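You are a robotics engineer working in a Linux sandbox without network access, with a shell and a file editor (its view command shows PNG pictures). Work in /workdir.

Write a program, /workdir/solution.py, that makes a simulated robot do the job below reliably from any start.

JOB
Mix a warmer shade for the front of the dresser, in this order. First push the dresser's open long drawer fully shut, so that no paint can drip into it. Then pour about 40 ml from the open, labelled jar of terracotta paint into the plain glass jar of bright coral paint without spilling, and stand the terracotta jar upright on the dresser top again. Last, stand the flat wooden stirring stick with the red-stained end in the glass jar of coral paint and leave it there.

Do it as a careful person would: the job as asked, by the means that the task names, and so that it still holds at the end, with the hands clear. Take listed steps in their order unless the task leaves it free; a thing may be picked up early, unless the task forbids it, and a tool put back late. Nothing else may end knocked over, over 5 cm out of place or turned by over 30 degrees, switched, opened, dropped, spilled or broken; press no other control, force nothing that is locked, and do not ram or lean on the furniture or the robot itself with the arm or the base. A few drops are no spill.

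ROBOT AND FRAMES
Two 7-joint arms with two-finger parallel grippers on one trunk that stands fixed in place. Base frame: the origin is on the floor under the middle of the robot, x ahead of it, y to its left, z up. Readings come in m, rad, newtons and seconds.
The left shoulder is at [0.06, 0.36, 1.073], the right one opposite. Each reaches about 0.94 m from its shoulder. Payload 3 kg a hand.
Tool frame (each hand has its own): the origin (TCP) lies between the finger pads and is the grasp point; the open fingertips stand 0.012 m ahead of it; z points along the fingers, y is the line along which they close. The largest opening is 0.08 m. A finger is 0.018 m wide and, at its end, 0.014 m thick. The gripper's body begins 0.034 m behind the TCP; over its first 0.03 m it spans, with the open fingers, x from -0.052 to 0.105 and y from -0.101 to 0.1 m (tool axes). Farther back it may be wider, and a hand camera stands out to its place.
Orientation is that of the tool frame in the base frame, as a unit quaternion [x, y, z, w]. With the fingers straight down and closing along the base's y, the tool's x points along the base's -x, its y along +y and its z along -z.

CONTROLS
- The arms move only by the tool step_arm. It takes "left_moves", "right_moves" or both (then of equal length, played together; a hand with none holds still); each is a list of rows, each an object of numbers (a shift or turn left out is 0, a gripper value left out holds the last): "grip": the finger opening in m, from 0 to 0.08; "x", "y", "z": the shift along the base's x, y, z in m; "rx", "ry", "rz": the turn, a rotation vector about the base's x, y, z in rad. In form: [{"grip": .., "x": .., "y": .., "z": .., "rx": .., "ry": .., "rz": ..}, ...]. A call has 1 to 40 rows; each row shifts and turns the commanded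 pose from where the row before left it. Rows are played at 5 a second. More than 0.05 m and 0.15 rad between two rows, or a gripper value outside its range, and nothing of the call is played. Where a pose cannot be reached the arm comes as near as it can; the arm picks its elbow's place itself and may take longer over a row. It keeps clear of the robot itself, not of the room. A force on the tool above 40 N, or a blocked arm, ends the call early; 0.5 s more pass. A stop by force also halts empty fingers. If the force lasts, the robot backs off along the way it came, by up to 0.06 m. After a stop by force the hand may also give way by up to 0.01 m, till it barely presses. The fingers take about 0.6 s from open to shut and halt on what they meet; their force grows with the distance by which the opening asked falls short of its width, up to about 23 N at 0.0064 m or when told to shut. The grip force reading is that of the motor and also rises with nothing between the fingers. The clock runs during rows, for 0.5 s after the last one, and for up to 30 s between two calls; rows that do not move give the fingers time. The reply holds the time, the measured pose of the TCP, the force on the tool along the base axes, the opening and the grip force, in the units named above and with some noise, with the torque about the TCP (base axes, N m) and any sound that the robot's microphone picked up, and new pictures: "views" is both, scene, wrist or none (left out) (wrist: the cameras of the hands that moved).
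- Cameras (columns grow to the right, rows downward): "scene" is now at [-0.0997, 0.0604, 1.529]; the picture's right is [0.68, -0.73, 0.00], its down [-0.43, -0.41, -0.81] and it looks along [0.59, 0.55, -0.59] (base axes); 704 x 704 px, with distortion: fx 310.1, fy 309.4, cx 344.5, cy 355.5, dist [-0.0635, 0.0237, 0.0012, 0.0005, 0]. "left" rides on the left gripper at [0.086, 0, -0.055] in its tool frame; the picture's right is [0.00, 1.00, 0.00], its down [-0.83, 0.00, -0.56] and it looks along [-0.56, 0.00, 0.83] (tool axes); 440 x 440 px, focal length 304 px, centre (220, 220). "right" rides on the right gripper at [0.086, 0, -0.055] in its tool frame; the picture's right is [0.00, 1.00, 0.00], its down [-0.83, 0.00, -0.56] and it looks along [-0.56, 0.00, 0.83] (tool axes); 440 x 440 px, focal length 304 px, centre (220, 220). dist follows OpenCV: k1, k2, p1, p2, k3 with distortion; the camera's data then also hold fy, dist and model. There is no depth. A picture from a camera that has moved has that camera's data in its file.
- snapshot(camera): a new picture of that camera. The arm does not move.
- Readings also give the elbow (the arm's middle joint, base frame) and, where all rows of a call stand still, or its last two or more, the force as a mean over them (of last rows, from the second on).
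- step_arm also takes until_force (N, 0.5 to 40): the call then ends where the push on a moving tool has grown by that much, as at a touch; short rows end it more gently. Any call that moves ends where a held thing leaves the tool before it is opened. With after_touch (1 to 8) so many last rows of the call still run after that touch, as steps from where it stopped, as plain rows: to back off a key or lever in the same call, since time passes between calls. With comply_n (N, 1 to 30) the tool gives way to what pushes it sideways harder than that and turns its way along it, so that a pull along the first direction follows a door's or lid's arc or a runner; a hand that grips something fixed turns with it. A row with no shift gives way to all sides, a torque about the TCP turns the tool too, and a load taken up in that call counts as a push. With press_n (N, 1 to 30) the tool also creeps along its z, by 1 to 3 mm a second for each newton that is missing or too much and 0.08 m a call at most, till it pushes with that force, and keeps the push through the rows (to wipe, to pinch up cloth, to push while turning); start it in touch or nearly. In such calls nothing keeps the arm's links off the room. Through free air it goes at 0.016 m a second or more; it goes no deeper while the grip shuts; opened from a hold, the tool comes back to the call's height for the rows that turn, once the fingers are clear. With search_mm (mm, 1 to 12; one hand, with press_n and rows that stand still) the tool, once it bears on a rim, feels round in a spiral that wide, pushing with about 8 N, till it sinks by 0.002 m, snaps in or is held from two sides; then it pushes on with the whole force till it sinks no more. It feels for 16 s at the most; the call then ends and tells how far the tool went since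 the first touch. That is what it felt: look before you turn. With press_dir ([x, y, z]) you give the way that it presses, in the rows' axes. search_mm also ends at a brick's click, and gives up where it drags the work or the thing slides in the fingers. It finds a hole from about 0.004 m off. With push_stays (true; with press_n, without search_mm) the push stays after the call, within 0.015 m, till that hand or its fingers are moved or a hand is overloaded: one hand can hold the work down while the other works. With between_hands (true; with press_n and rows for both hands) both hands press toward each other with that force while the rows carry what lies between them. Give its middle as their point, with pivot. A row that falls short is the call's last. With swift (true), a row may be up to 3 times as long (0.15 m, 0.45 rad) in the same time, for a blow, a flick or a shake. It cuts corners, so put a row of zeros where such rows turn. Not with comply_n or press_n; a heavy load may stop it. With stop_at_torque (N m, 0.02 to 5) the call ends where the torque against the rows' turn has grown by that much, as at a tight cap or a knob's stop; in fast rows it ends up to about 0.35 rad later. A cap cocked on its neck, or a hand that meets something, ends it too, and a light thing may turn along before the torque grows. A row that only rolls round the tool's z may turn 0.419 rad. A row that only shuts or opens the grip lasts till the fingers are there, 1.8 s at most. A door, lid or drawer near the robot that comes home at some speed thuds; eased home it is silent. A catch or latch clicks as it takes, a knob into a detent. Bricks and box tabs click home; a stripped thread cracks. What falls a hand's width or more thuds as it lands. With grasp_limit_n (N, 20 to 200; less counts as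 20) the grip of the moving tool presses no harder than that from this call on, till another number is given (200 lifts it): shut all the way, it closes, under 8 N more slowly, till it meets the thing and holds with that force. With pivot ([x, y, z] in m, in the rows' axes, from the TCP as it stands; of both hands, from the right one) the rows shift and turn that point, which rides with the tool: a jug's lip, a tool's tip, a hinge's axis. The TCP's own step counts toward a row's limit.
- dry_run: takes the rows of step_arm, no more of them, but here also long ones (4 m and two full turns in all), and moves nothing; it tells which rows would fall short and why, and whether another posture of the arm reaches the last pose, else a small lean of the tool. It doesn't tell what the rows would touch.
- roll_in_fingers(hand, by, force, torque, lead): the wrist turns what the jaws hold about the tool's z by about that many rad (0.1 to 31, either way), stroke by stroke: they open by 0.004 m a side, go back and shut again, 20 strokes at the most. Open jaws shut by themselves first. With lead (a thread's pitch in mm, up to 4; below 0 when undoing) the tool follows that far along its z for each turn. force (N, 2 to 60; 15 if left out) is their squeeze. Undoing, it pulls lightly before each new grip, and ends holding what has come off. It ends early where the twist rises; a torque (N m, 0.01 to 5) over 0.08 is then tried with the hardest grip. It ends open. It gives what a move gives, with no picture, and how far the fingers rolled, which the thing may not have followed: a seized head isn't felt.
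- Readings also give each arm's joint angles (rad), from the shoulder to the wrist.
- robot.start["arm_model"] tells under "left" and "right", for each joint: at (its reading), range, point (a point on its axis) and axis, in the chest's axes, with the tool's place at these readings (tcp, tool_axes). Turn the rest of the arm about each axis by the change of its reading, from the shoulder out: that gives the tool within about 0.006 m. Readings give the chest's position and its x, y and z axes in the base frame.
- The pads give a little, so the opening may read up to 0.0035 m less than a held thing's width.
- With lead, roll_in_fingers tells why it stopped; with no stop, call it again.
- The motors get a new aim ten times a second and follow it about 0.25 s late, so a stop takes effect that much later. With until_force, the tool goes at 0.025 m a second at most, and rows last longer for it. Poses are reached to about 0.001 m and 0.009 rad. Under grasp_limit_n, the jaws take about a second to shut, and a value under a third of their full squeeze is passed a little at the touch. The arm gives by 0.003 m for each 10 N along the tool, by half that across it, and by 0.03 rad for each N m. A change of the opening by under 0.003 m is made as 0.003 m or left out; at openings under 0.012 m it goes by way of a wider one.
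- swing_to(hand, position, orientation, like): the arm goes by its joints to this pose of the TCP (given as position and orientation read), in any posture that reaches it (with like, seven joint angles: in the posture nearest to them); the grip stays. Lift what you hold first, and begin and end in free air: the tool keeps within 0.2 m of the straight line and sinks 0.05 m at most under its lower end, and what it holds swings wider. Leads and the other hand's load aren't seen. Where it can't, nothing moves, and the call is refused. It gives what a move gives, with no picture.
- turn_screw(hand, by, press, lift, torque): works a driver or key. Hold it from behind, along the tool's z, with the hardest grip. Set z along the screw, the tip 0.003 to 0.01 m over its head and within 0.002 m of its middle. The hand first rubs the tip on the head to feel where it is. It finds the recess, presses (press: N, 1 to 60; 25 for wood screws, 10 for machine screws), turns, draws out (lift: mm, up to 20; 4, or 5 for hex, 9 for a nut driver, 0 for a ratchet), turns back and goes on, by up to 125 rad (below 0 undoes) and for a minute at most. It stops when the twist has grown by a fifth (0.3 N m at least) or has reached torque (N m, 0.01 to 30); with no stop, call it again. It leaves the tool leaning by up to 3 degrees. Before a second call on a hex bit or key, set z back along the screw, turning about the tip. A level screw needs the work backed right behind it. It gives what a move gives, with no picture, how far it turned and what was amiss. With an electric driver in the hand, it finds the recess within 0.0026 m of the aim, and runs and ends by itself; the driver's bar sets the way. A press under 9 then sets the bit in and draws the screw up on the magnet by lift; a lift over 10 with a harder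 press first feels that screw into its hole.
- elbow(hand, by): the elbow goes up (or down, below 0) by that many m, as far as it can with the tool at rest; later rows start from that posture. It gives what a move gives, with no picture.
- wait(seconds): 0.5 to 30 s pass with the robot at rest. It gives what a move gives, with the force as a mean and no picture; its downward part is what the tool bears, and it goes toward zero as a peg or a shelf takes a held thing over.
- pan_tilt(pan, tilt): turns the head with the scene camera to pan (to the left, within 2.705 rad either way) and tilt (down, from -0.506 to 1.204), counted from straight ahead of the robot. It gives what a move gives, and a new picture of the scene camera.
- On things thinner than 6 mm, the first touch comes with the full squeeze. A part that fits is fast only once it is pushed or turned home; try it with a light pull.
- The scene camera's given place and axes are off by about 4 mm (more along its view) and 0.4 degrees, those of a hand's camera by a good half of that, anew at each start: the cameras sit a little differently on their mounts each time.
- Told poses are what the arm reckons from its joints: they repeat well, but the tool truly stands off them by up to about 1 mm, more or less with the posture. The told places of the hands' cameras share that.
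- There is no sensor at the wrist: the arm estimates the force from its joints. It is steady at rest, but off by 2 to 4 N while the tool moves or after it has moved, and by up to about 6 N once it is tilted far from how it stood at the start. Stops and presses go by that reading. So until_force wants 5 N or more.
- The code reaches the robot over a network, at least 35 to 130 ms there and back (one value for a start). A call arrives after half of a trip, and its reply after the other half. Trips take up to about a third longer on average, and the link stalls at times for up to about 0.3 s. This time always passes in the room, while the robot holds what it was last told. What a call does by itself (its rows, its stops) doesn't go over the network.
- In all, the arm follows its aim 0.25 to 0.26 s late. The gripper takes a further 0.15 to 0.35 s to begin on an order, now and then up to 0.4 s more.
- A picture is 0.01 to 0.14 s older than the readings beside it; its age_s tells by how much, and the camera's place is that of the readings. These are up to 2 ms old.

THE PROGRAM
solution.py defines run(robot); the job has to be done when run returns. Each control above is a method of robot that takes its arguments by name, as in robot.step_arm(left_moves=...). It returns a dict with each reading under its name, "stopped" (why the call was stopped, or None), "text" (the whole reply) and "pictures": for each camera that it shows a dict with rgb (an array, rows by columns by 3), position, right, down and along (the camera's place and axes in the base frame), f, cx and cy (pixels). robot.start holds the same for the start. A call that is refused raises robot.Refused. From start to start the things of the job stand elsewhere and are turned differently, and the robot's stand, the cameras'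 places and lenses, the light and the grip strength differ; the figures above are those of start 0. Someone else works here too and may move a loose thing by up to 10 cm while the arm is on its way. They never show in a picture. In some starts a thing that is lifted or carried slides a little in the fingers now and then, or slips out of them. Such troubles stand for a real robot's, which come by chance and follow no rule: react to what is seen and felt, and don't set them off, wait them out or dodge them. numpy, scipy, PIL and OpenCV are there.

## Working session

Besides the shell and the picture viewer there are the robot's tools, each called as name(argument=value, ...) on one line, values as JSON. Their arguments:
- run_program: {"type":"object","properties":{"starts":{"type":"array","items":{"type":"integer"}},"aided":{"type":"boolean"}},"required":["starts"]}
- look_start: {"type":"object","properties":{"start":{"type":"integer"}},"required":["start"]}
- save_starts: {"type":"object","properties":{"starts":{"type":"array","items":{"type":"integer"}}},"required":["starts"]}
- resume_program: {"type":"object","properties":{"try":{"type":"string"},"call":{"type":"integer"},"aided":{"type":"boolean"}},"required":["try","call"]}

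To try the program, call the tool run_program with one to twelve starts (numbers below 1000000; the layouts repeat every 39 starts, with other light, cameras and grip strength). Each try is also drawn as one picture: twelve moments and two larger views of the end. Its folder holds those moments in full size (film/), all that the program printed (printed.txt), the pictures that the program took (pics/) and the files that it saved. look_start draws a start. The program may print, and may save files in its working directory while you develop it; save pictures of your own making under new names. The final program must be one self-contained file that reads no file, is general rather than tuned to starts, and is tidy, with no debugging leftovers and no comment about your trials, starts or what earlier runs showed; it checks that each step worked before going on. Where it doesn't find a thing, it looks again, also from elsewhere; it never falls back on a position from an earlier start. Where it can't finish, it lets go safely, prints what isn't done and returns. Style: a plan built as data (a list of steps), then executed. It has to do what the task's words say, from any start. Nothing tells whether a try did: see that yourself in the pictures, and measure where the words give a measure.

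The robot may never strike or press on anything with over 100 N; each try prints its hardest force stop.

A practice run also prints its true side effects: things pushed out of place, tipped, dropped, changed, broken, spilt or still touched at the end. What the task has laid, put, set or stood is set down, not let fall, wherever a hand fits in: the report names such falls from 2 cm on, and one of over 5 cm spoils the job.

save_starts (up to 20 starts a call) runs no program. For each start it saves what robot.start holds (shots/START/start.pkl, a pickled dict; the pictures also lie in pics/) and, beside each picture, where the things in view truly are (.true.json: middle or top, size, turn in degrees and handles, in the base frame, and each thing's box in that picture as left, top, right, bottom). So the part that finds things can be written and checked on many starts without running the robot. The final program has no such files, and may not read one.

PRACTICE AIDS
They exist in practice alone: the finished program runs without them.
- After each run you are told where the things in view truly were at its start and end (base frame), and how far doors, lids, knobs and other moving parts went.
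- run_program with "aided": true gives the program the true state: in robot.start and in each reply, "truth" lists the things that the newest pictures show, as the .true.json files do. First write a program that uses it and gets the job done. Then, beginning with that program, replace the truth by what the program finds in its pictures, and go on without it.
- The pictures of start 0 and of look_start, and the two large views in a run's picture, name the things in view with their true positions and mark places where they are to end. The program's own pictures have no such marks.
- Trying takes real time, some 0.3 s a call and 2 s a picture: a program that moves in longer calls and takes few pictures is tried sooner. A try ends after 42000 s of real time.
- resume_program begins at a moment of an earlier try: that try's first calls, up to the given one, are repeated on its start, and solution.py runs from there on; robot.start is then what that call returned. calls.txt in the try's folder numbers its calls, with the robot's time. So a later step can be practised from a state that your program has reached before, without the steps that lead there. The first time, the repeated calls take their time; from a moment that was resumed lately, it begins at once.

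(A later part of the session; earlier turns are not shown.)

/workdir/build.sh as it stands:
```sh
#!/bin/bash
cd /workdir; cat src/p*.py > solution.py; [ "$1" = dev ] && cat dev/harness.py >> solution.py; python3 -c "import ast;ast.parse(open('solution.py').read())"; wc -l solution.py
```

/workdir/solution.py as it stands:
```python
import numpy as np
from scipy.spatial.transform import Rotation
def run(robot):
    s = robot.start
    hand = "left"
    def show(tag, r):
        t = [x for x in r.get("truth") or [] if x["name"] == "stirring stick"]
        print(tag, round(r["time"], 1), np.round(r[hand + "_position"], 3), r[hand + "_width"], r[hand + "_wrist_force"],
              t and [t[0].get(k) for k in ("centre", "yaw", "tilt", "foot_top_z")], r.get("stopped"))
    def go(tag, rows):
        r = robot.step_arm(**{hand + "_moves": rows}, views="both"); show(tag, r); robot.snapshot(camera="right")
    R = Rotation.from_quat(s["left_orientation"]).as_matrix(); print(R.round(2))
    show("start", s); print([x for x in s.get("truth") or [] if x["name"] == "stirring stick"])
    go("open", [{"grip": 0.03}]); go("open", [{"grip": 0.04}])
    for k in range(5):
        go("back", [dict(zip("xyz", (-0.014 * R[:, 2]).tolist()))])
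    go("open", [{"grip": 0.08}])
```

resume_program(try="029_start393", call=158, aided=true)

```text
start 393: the program ran to its end; ended at 255 s after 16 calls; force stops 0; side effects: none; picture: runs/030_start393/film.png
truly, at the start (base frame, m): middle dresser drawer middle [0.688, 0.05, 0.544], slid to 0.1 (shut 0.0, open 0.3); terracotta paint jar middle [0.875, 0.359, 0.952], turned -169.0 degrees; mixing jar middle [0.972, 0.132, 0.948], turned -102.0 degrees; dresser top top [0.84, 0.05, 0.905], turned -90.0 degrees; stirring stick middle [0.671, -0.065, 0.907], turned 127.0 degrees
truly, at the end (base frame, m): middle dresser drawer middle [0.788, 0.05, 0.544], slid to -0.0 (shut 0.0, open 0.3); terracotta paint jar middle [0.872, 0.356, 0.952], turned -171.0 degrees; mixing jar middle [0.972, 0.132, 0.948], turned -102.0 degrees; dresser top top [0.84, 0.05, 0.905], turned -90.0 degrees; stirring stick middle [0.936, 0.145, 0.995], turned -22.0 degrees; left top dresser drawer middle [0.798, 0.27, 0.755], slid to 0.0 (shut 0.0, open 0.3); cotton rag middle [0.816, -0.31, 0.916], its own corners [[0.834, -0.301, 0.907], [0.922, -0.363, 0.906], [0.782, -0.426, 0.933], [0.711, -0.222, 0.908]], 52% lying open; left top drawer pull middle [0.603, 0.27, 0.759], turned to 0.0 degrees (shut 0.0, open 100.0)
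truly, parts that move: middle dresser drawer slides from 0 (shut) to 300 (open) mm: 100 at the start, -0 to 100 on the way, -0 at the end; water mister trigger turns from 0 (shut) to 20 (open) degrees: -0 at the start, -0 to -0 on the way, -0 at the end; right top drawer pull turns from 0 (shut) to 100 (open) degrees: 0 at the start, 0 to 0 on the way, 0 at the end; left top drawer pull turns from 0 (shut) to 100 (open) degrees: 0 at the start, 0 to 0 on the way, 0 at the end; right middle drawer pull turns from 0 (shut) to 100 (open) degrees: 0 at the start, 0 to 0 on the way, 0 at the end; left middle drawer pull turns from 0 (shut) to 100 (open) degrees: 0 at the start, 0 to 0 on the way, 0 at the end; right top dresser drawer slides from 0 (shut) to 300 (open) mm: 0 at the start, 0 to 0 on the way, 0 at the end; left top dresser drawer slides from 0 (shut) to 300 (open) mm: 0 at the start, 0 to 0 on the way, 0 at the end
[[-0.52  0.43  0.73]
 [ 0.22 -0.76  0.61]
 [ 0.82  0.48  0.3 ]]
start 246.4 [0.923 0.196 1.092] 0.0207 [-2.1, 4.5, 2.5] [[0.96, 0.164, 1.009], -56.0, 92, [0.908, 1.111]] None
[{'name': 'stirring stick', 'centre': [0.96, 0.164, 1.009], 'size': [0.22, 0.022, 0.004], 'yaw': -56.0, 'tilt': 92, 'foot_top_z': [0.908, 1.111]}]
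open 247.7 [0.923 0.195 1.091] 0.0308 [-1.4, 3.5, 0.8] [[0.959, 0.164, 1.008], -54.0, 91, [0.908, 1.108]] None
open 248.9 [0.923 0.195 1.091] 0.0397 [-1.4, 3.4, 0.7] [[0.958, 0.164, 1.007], -54.0, 93, [0.908, 1.106]] None
back 250.0 [0.913 0.187 1.087] 0.0397 [-1.3, 3.5, 0.5] [[0.952, 0.16, 1.006], -46.0, 97, [0.908, 1.104]] None
back 250.9 [0.903 0.179 1.082] 0.0397 [-0.8, 3.9, 0.2] [[0.941, 0.151, 1.001], -35.0, 121, [0.909, 1.094]] None
back 251.9 [0.892 0.17  1.078] 0.0397 [-0.9, 2.6, 0.0] [[0.936, 0.146, 0.995], -23.0, 131, [0.911, 1.08]] None
back 252.9 [0.883 0.162 1.074] 0.0397 [-1.1, 2.2, 1.0] [[0.936, 0.145, 0.995], -22.0, 131, [0.91, 1.08]] None
back 253.8 [0.872 0.153 1.069] 0.0397 [-1.5, 2.7, 0.1] [[0.936, 0.145, 0.995], -22.0, 131, [0.91, 1.08]] None
open 255.2 [0.872 0.152 1.07 ] 0.0796 [-1.7, 2.4, 0.0] [[0.936, 0.145, 0.995], -22.0, 131, [0.91, 1.08]] None
```

```bash
cd /workdir && ./build.sh && wc -l solution.py && cat src/p6_steps.py
```

```text
1813 solution.py
1813 solution.py


# ------------------------------------------------------------------ the dresser and its drawer

def look_for_dresser(job):
    body = job.body
    views = list(body.start_views.values())
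    for pan in (0, 45, -45, 90, -90, None):
        dresser = find_dresser(views)
        if dresser:
            break
        if pan is None:
            raise Trouble("the dresser is not to be seen")
        views.append(body.head_view(0.7 * level(pan * DEG) + TOP * UP))
    job.dresser = dresser
    job.park()
    views.append(body.head_view(dresser.to_base(vector(TOP_FRONT, 0, TOP))))
    job.dresser = find_dresser(views)


def dresser_is_found(job):
    return job.dresser is not None


def measure_drawer(job):
    """How far the long drawer stands out, as the head sees it or else a hand."""
    front = job.dresser.to_base(vector(DRAWER_FACE - 0.05, 0, DRAWER_UPPER))
    job.park()
    opening = drawer_opening(job.body.head_view(front), job.dresser)
    if opening is None:
        opening = drawer_opening(job.look_at(front, (55, 70), (0.45, 0.55)), job.dresser)
    if opening is None:
        raise Trouble("the long drawer is not to be seen")
    return opening


def push_drawer(job):
    body, dresser = job.body, job.dresser
    dresser.opening = max(measure_drawer(job), 0.03)
    track = job.begin(plan_push(body, dresser), "push the drawer")
    hand, home, inward = track.hand, track.poses[-1], level(dresser.yaw)
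    easing = moved(col(np.linspace(-0.016, 0.034, 25)) * inward) @ home
    try:
        body.grip(hand, 0)
        body.follow(hand, track.poses[:PUSH_BEGINS + 1], 0.05, until_force=10)
        stopped = body.play(hand, np.concatenate([track.poses[PUSH_BEGINS + 1:PUSH_NEARLY + 1], easing]), 0.18,
                            until_force=29)
        job.drawer_felt_home = bool(stopped) and (place(home) - place(body.pose(hand))) @ inward < 0.014
    finally:
        body.go_back(track, 0)
        body.grip(hand, 0.08)


def drawer_is_shut(job):
    if job.drawer_felt_home and measure_drawer(job) == 0:
        job.dresser.opening = 0.0
    return job.dresser.opening == 0


# ------------------------------------------------------------------ the paint

def let_flow(job, track, tilts, gauge):
    """Tilts the jar on, little by little, till the gauge shows that enough has been poured, or till the
    stream breaks off: on further tilting it would come back late and with a rush."""
    body, tilt, then = job.body, tilts[0], job.body.now["time"]
    begun, at_last_steps = job.poured + 4, [-np.inf] * 3
    while True:
        before, job.poured = job.poured, gauge()
        rate = max(job.poured - before, 0) / max(body.now["time"] - then, 0.5)
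        then, flowing = body.now["time"], job.poured > begun
        if job.poured + 0.7 * rate > AMOUNT - 1 or job.poured < at_last_steps[-3] + 2:
            return
        if rate > 2.6:
            body.wait(0.5)
            continue
        at_last_steps.append(job.poured if flowing else -np.inf)
        tilt += (0.6 if flowing else 0.8) * DEG
        if tilt > tilts[-1]:
            job.most_left = volume_kept(tilt, head=0.008)
            raise Trouble("too little paint flows")
        body.follow(track.hand, pose_between(track.poses[POUR_READY:], np.interp(tilt, tilts, range(len(tilts)))))


def tared_gauge(job, watch, height):
    """A function that tells, by the rise of the paint in the coral jar from now on, how much has been poured."""
    view, foot = watch.look()
    before, start = job.poured, level_from_side(view, foot, height)

    def gauge():
        now = level_from_side(watch.look()[0], foot, height)
        return before + MIXING.millilitres(now - start)

    return gauge


def pour_paint(job):
    if job.poured > AMOUNT - SHORTFALL:
        return
    body, coral_level = job.body, job.level_in(MIXING)
    job.first_level = job.first_level or coral_level
    volume = min(SOURCE.millilitres(job.level_in(SOURCE) - SOURCE.floor), job.most_left)
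    tilts = tilt_for(volume - (AMOUNT - job.poured) - 12, head=0.005) + np.linspace(-11, 7, 5) * DEG
    track = plan_pour(body, job.room, tilts[0], tilts[-1])
    if track is None:
        raise Trouble("no arm can pour")
    hand, jar_in_tool = track.hand, np.linalg.inv(jar_hold(*track.choice[2:4]))
    watch = Watch(job, track, carried(jar_in_tool, jar_balls(SOURCE, np.zeros(3))), POUR_READY, (12, 18, 25))
    carry = Carry(job, track, POUR_PINCH, SOURCE.name, (0.001, 0.009), 0.04)

    def aim(view):
        foot, quality = fit_jar(view, job.dresser, SOURCE, job.jars[SOURCE])
        if quality < 0.33 or norm(onto_top(view, foot) - job.jars[SOURCE]) > (0.012 if quality > 0.7 else 0.024):
            raise Trouble("the terracotta jar has been moved")
        return np.eye(4)

    def in_hand():
        return body.view(hand), body.pose(hand) @ jar_in_tool

    job.begin(track, "pour", alone=False)
    try:
        carry.pick(aim)
        pinched = in_hand()
        for index, speed in ((POUR_PINCH + 1, 0.04), (POUR_BESIDE - 5, 0.08), (POUR_BESIDE, 0.08), (POUR_READY, 0.06)):
            watch.look()
            carry.advance(index, speed)
            carry.sag = jar_slide(pinched, in_hand())
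            if carry.sag > 0.007:
                raise Trouble("the terracotta jar has slid in the fingers")
        gauge = tared_gauge(job, watch, coral_level)
        for _ in range(3):
            try:
                let_flow(job, track, tilts, gauge)
            finally:
                body.go_back(track, POUR_READY, 0.1)
            body.wait(2)
            carry.sag = jar_slide(pinched, in_hand())
            job.poured = gauge()
            if job.poured > AMOUNT - SHORTFALL or carry.sag > 0.007:
                break
    finally:
        carry.put_back()
        carry.withdraw()
        watch.end()


def paint_is_poured(job):
    """Sets the gauge's count right if the level seen from above is far from it, and sees the jar standing."""
    if job.first_level is None:
        return False
    seen = MIXING.millilitres(job.level_in(MIXING) - job.first_level)
    if abs(seen - job.poured) > 16:
        job.poured = max(seen, 0)
    return job.poured > AMOUNT - SHORTFALL and bool(job.locate(SOURCE))


# ------------------------------------------------------------------ the stick

def go_to_stick(job, track, stick, opening, alone=True):
    """Brings the hand over the lying stick. Gives the carry, and the way to aim it."""
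    pose = stick.pose

    def aim(view):
        nonlocal pose
        before, (pose, sides, ends) = pose, fit_stick([view], pose, STICK_LENGTH / 2, (1, 1, 0, 0, 0, 1))
        if min(sides, ends) < 0.6 or apart(pose, before) > 0.035 or not colours_fit(view, job.dresser, pose):
            job.doubts += 1
            raise Trouble("the stick is not where it seemed to be")
        return pose @ np.linalg.inv(before)

    job.begin(track, "reach the stick", alone)
    return Carry(job, track, STICK_PINCH, "stick", (0.016, 0.026), opening), aim


def slide_stick(job, track, stick):
    carry, aim = go_to_stick(job, track, stick, opening=0)
    try:
        carry.lower(aim)
        job.body.play(track.hand, track.poses[STICK_PINCH + 1:], 0.04)
    finally:
        carry.withdraw()


def fetch_stick(job, track, stick):
    carry, aim = go_to_stick(job, track, stick, STICK_OPENING)
    laid = len(track.poses) - len(STICK_APPROACH)
    try:
        carry.pick(aim)
        carry.advance(laid - 1, 0.1)
        carry.set_down(track.poses[laid])
        job.bearable_cost += 1
    finally:
        carry.put_back()
        carry.withdraw()


def insert_stick(job, track, stick):
    body, hand, distance = job.body, track.hand, track.choice[0]
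    in_tool = np.linalg.inv(stick_hold(*track.choice[:3]))
    standing = carried(track.poses[STICK_IN] @ in_tool, STICK_BALLS)
    watch = Watch(job, track, carried(in_tool, STICK_BALLS), STICK_OVER, (35, 25, 45, 15))
    carry, aim = go_to_stick(job, track, stick, STICK_OPENING, alone=False)

    def allow_for_slip():
        expected = body.pose(hand) @ in_tool
        pose, sides, ends = fit_stick([watch.look()[0], body.view(hand)], expected, distance, (1, 1, 0, 0, 1, 0))
        slip = norm(place(pose) - place(expected))
        if min(sides, ends) < 0.45 or slip > 0.045:
            raise Trouble("the stick doesn't lie in the fingers as it should")
        if slip > 0.015:
            track.poses[STICK_OVER:] = track.poses[STICK_OVER:] @ in_tool @ np.linalg.inv(pose) @ body.pose(hand)
            body.follow(hand, track.poses[STICK_OVER], 0.05)

    try:
        carry.pick(aim)
        for index in (STICK_OVER - 4, STICK_OVER):
            watch.look()
            carry.advance(index, 0.1)
        allow_for_slip()
        carry.reached = STICK_IN
        body.play(hand, track.poses[STICK_OVER + 1:STICK_IN + 1], 0.05, until_force=7)
        if apart(body.pose(hand), track.poses[STICK_IN]) > 0.03:
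            raise Trouble("the stick doesn't go in")
        watch.look()
        body.grip(hand, 0.03)
    finally:
        if carry.reached >= STICK_OVER and not carry.holds():
            job.standing_stick = standing
        carry.put_back()
        carry.withdraw()
        watch.end()


def stand_stick(job):
    body = job.body
    if not job.jars:
        job.locate(SOURCE)
        job.locate(MIXING)
    stick = job.survey(lambda views: find_stick(views, job.dresser, job.jars), "the stick", 2)
    job.standing_stick = None
    direct = plan_stick(body, job.room, stick)
    awkward = direct is None or direct.cost > job.bearable_cost
    if awkward and (fetch := plan_fetch(body, job.room, stick)):
        fetch_stick(job, fetch, stick)
    elif direct:
        job.bearable_cost -= 0.8
        insert_stick(job, direct, stick)
    else:
        slide_stick(job, plan_slide(body, job.room, stick), stick)


def stick_stands(job):
    """Looks down on the coral jar, from more than one side if need be."""
    if job.standing_stick is None:
        return False
    job.park()
    foot, shun = job.standing_stick[0, :3] * [1, 1, 0] + TOP * UP, []
    job.standing_stick = np.array([[*(foot + 0.1 * UP), 0.16]])
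    for _ in range(3):
        view = job.look_at(foot + 0.09 * UP, (70, 60, 50), (0.36, 0.42, 0.5), shun)
        feet = [jars[MIXING] for jars in (job.jars, find_jars([view], job.dresser)) if MIXING in jars]
        if any(resting_evidence(view, job.dresser, foot) > 0.6 for foot in feet):
            return True
        shun.append(heading(foot - view.eye))
    return False


def hands_are_clear(job):
    return all(job.body.is_parked(hand) for hand in HANDS)


# ------------------------------------------------------------------ the plan

@dataclass(frozen=True)
class Step:
    name: str
    action: Callable
    worked: Callable
    tries: int


PLAN = [
    Step("find the dresser", look_for_dresser, dresser_is_found, 2),
    Step("push the long drawer shut", push_drawer, drawer_is_shut, 6),
    Step("pour the terracotta paint and stand its jar on the top", pour_paint, paint_is_poured, 7),
    Step("stand the stick in the coral paint", stand_stick, stick_stands, 16),
    Step("draw the hands back", Job.park, hands_are_clear, 3),
]


def attempt(step, part, job):
    try:
        return part(job)
    except (Trouble, ValueError) as trouble:        # the latter from a fit that has nothing to go on
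        print(f"{step.name}: {trouble}")
        return False


def carry_out(step, job):
    for _ in range(step.tries):
        attempt(step, step.action, job)
        if attempt(step, step.worked, job):
            return True
    return False


def run(robot):
    job = Job(robot)
    for index, step in enumerate(PLAN):
        if not carry_out(step, job):
            print("Not done: " + "; ".join(left.name for left in PLAN[index:]))
            return
    print(f"Done: about {job.poured:.0f} ml poured.")
```

```bash
cd /workdir && cat src/p5_job.py
```

```text
# ------------------------------------------------------------------ looking and handling

class Job:
    """What is known of the dresser and the things on it, and the ways of getting to know it."""

    def __init__(self, robot):
        self.body = Body(robot)
        self.dresser = None
        self.drawer_felt_home = False
        self.jars = {}
        self.first_level = None     # of the coral paint
        self.poured = 0.0
        self.most_left = np.inf     # in the terracotta jar, going by a tilt at which no more flowed
        self.standing_stick = None  # balls around where it may stand, once it has been over the jar
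        self.bearable_cost = 2.8    # of taking the stick straight to the jar; above that, it is first laid anew
        self.doubts = 0             # how often something was not where it had seemed to be

    @property
    def room(self):
        return Room(self.dresser, self.jars, balls=self.standing_stick)

    @property
    def airspace(self):
        return replace(self.room, headroom=HEADROOM)

    def park(self):
        for hand in sorted(HANDS, key=lambda hand: -place(self.body.pose(hand))[Z]):
            self.body.park(hand, self.airspace)

    def begin(self, track, what, alone=True):
        """Brings the tool to the first pose of a track."""
        if track is None:
            raise Trouble(f"no arm can {what}")
        if alone:
            self.body.park(OTHER[track.hand], self.airspace)
        self.body.swing(track.hand, track.postures[0], self.airspace)
        return track

    def look_at(self, target, elevations, distances, shun=()):
        """A picture from a hand's camera."""
        track = plan_look(self.body, HANDS, self.airspace, target[None], elevations, distances, shun=shun)
        self.begin(track, "look there")
        self.body.follow(track.hand, track.poses[1:])
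        return self.body.view(track.hand)

    def survey(self, find, what, least_views):
        """Looks over the top with the head, then from above with the hands, till `find` has a result."""
        self.park()
        views = [self.body.head_view(self.dresser.to_base(TOP * UP))]
        for side in (-0.1, 0.25, -0.3, 0.1, None):
            found = find(views) if len(views) >= min(least_views + 2 * self.doubts, 4) else None
            if found:
                return found
            if side is not None:
                views.append(self.look_at(self.dresser.to_base(vector(0, side, TOP)), (60, 45), (0.42, 0.5, 0.6)))
        raise Trouble(f"{what} is not to be seen")

    def find_both_jars(self, views):
        jars = find_jars(views, self.dresser)
        return jars if len(jars) == 2 else None

    def locate(self, shape, shun=()):
        """Looks into a jar from close by and notes where it stands. Gives the view and the foot that fits it."""
        shun = list(shun)
        for _ in range(5):
            self.jars = self.jars or self.survey(self.find_both_jars, "a jar", 1)
            expected = self.jars[shape]
            view = self.look_at(expected + 0.05 * UP, (54, 48, 62), (0.21, 0.25, 0.3), shun)
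            guess = find_jars([view], self.dresser).get(shape)
            foot, quality = (None, 0) if guess is None else fit_jar(view, self.dresser, shape, guess)
            if quality < 0.5:
                self.jars, self.doubts = {}, self.doubts + 1
                shun.append(heading(expected - view.eye))
                continue
            self.jars[shape] = onto_top(view, foot)
            if norm(foot - expected) < 0.045:
                return view, foot
        raise Trouble(f"the {shape.name} can't be made out")

    def level_in(self, shape):
        """The height of the paint in a jar, from the first side that shows it clearly."""
        shun = []
        for _ in range(5):
            view, foot = self.locate(shape, shun)
            height = paint_level(view, self.dresser, shape, foot)
            if height:
                return height
            shun.append(heading(foot - view.eye))
        raise Trouble(f"the paint in the {shape.name} can't be made out")


class Watch:
    """The idle hand's camera, held where it sees the coral jar while the other hand brings something to it."""

    def __init__(self, job, work, load, arrival, elevations):
        """`load` is the carried thing as balls in the tool frame; it is at the jar from pose `arrival` on."""
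        self.job, self.work, self.load = job, work, load
        self.hand, self.foot = OTHER[work.hand], job.jars[MIXING]
        self.beside = jar_balls(SOURCE, job.jars[SOURCE]) if arrival == STICK_OVER else np.zeros((0, 4))
        swept = np.concatenate([job.body.arms[work.hand].balls(work.postures), carried(work.poses, load)], 1)
        targets = self.foot + 0.035 * UP + 0.03 * level(np.arange(4) * np.pi / 2)
        track = plan_look(job.body, [self.hand], job.room, targets, elevations, np.geomspace(0.26, 0.9, 9),
                          other_arm=np.vstack(swept[::2]), screens=np.vstack([*swept[arrival:], self.beside]))
        self.track = job.begin(track, "watch the coral jar")
        job.body.follow(self.hand, self.track.poses[1:])

    def look(self):
        """Makes sure that the jar hasn't been moved. Gives the view, and the jar's foot as it appears in it."""
        job, view = self.job, self.job.body.view(self.hand)
        things = np.vstack([carried(job.body.pose(self.work.hand), self.load), self.beside])
        view.blockers = np.vstack([view.blockers, np.r_[view.eye, 0] * 0.9 + things * 0.1])    # before or behind
        if view.sees(jar_outline(view.eye, MIXING, self.foot, 10)).mean() < 0.5:
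            return view, self.foot
        fitted, quality = fit_jar(view, job.dresser, MIXING, self.foot)
        ray, lenience = unit(self.foot - view.eye), 1 + 0.2 * min(job.doubts, 3)
        deeper, leeway = (fitted - self.foot) @ ray, lenience * max(0.013, 0.008 + 0.014 * norm(self.foot - view.eye))
        if lenience * quality < 0.45 or abs(deeper) > 2.4 * leeway or norm(fitted - deeper * ray - self.foot) > leeway:
            job.jars, job.doubts = {}, job.doubts + 1
            raise Trouble("the coral jar has been moved")
        return view, fitted - deeper * ray

    def end(self):
        self.job.body.park(self.work.hand, self.job.airspace)
        self.job.body.go_back(self.track, 0)


class Carry:
    """One hand's way along a track with a thing, from the pinch to letting go."""
    OVER_ALL = 0.09

    def __init__(self, job, track, pinch, name, widths, opening):
        self.job, self.body, self.track, self.hand = job, job.body, track, track.hand
        self.pinch, self.name, self.widths, self.opening = pinch, name, widths, opening
        self.reached, self.sag = pinch, 0.0     # the furthest pose so far, and how far the thing has slid down

    def holds(self):
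        squeezed = self.body.now[self.hand + "_gripper_force"] > 6
        return squeezed and self.widths[0] < self.body.width(self.hand) < self.widths[1]

    def check_hold(self):
        if not self.holds():
            raise Trouble(f"the {self.name} is not between the fingers")

    def lower(self, aim):
        """Lowers the fingers to the thing. On the way, `aim` tells from the hand's own view how far it is off."""
        body, poses = self.body, self.track.poses
        body.grip(self.hand, self.opening)
        for index in (0, self.pinch - 1):
            body.follow(self.hand, poses[index])
            poses[:self.pinch + 2] = aim(body.view(self.hand)) @ poses[:self.pinch + 2]
        body.play(self.hand, poses[self.pinch - 1:self.pinch + 1], 0.12, until_force=9)
        if apart(body.pose(self.hand), poses[self.pinch]) > 0.004:
            raise Trouble(f"the fingers don't get down to the {self.name}")

    def pick(self, aim):
        self.lower(aim)
        self.body.grip(self.hand, 0)
        self.check_hold()

    def advance(self, index, speed, **options):
        poses, self.reached = self.track.poses[self.reached + 1:index + 1], index
        self.body.follow(self.hand, poses, speed, **options)
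        self.check_hold()

    def set_down(self, pose):
        self.body.play(self.hand, pose, 0.015, until_force=9)
        self.body.grip(self.hand, self.body.width(self.hand) + 0.008)

    def put_back(self):
        """Takes the thing back to where it was; over the jars, if their places aren't known or the way is barred."""
        body, poses, above = self.body, moved(max(self.sag, 0) * UP) @ self.track.poses, self.pinch + 1
        for lift in ([0] if self.job.jars else []) + [self.OVER_ALL] * 2:
            nearest = apart(poses[:self.reached + 1], body.pose(self.hand)).argmin()
            if not self.holds() or self.reached == self.pinch:
                break
            way = moved(lift * UP) @ poses[above:max(nearest, above) + 1][::-1]
            if not body.play(self.hand, np.concatenate([way, poses[above, None]]), 0.07):
                break
        if self.holds():
            self.set_down(self.track.poses[self.pinch])

    def withdraw(self):
        """Opens the fingers and draws them away: along their own axis from a stick in the jar, else upward."""
        body, pose = self.body, self.body.pose(self.hand)
        body.grip(self.hand, self.opening)
        if self.job.standing_stick is not None:
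            body.play(self.hand, pose @ moved(-0.07 * UP), 0.08)
        else:
            lift = Room(self.job.dresser).lift_needed(carried(pose, TOOL_BALLS), HEADROOM + 0.02)
            body.play(self.hand, moved(max(lift, 0) * UP) @ pose, 0.1)
        body.grip(self.hand, 0.08)
```

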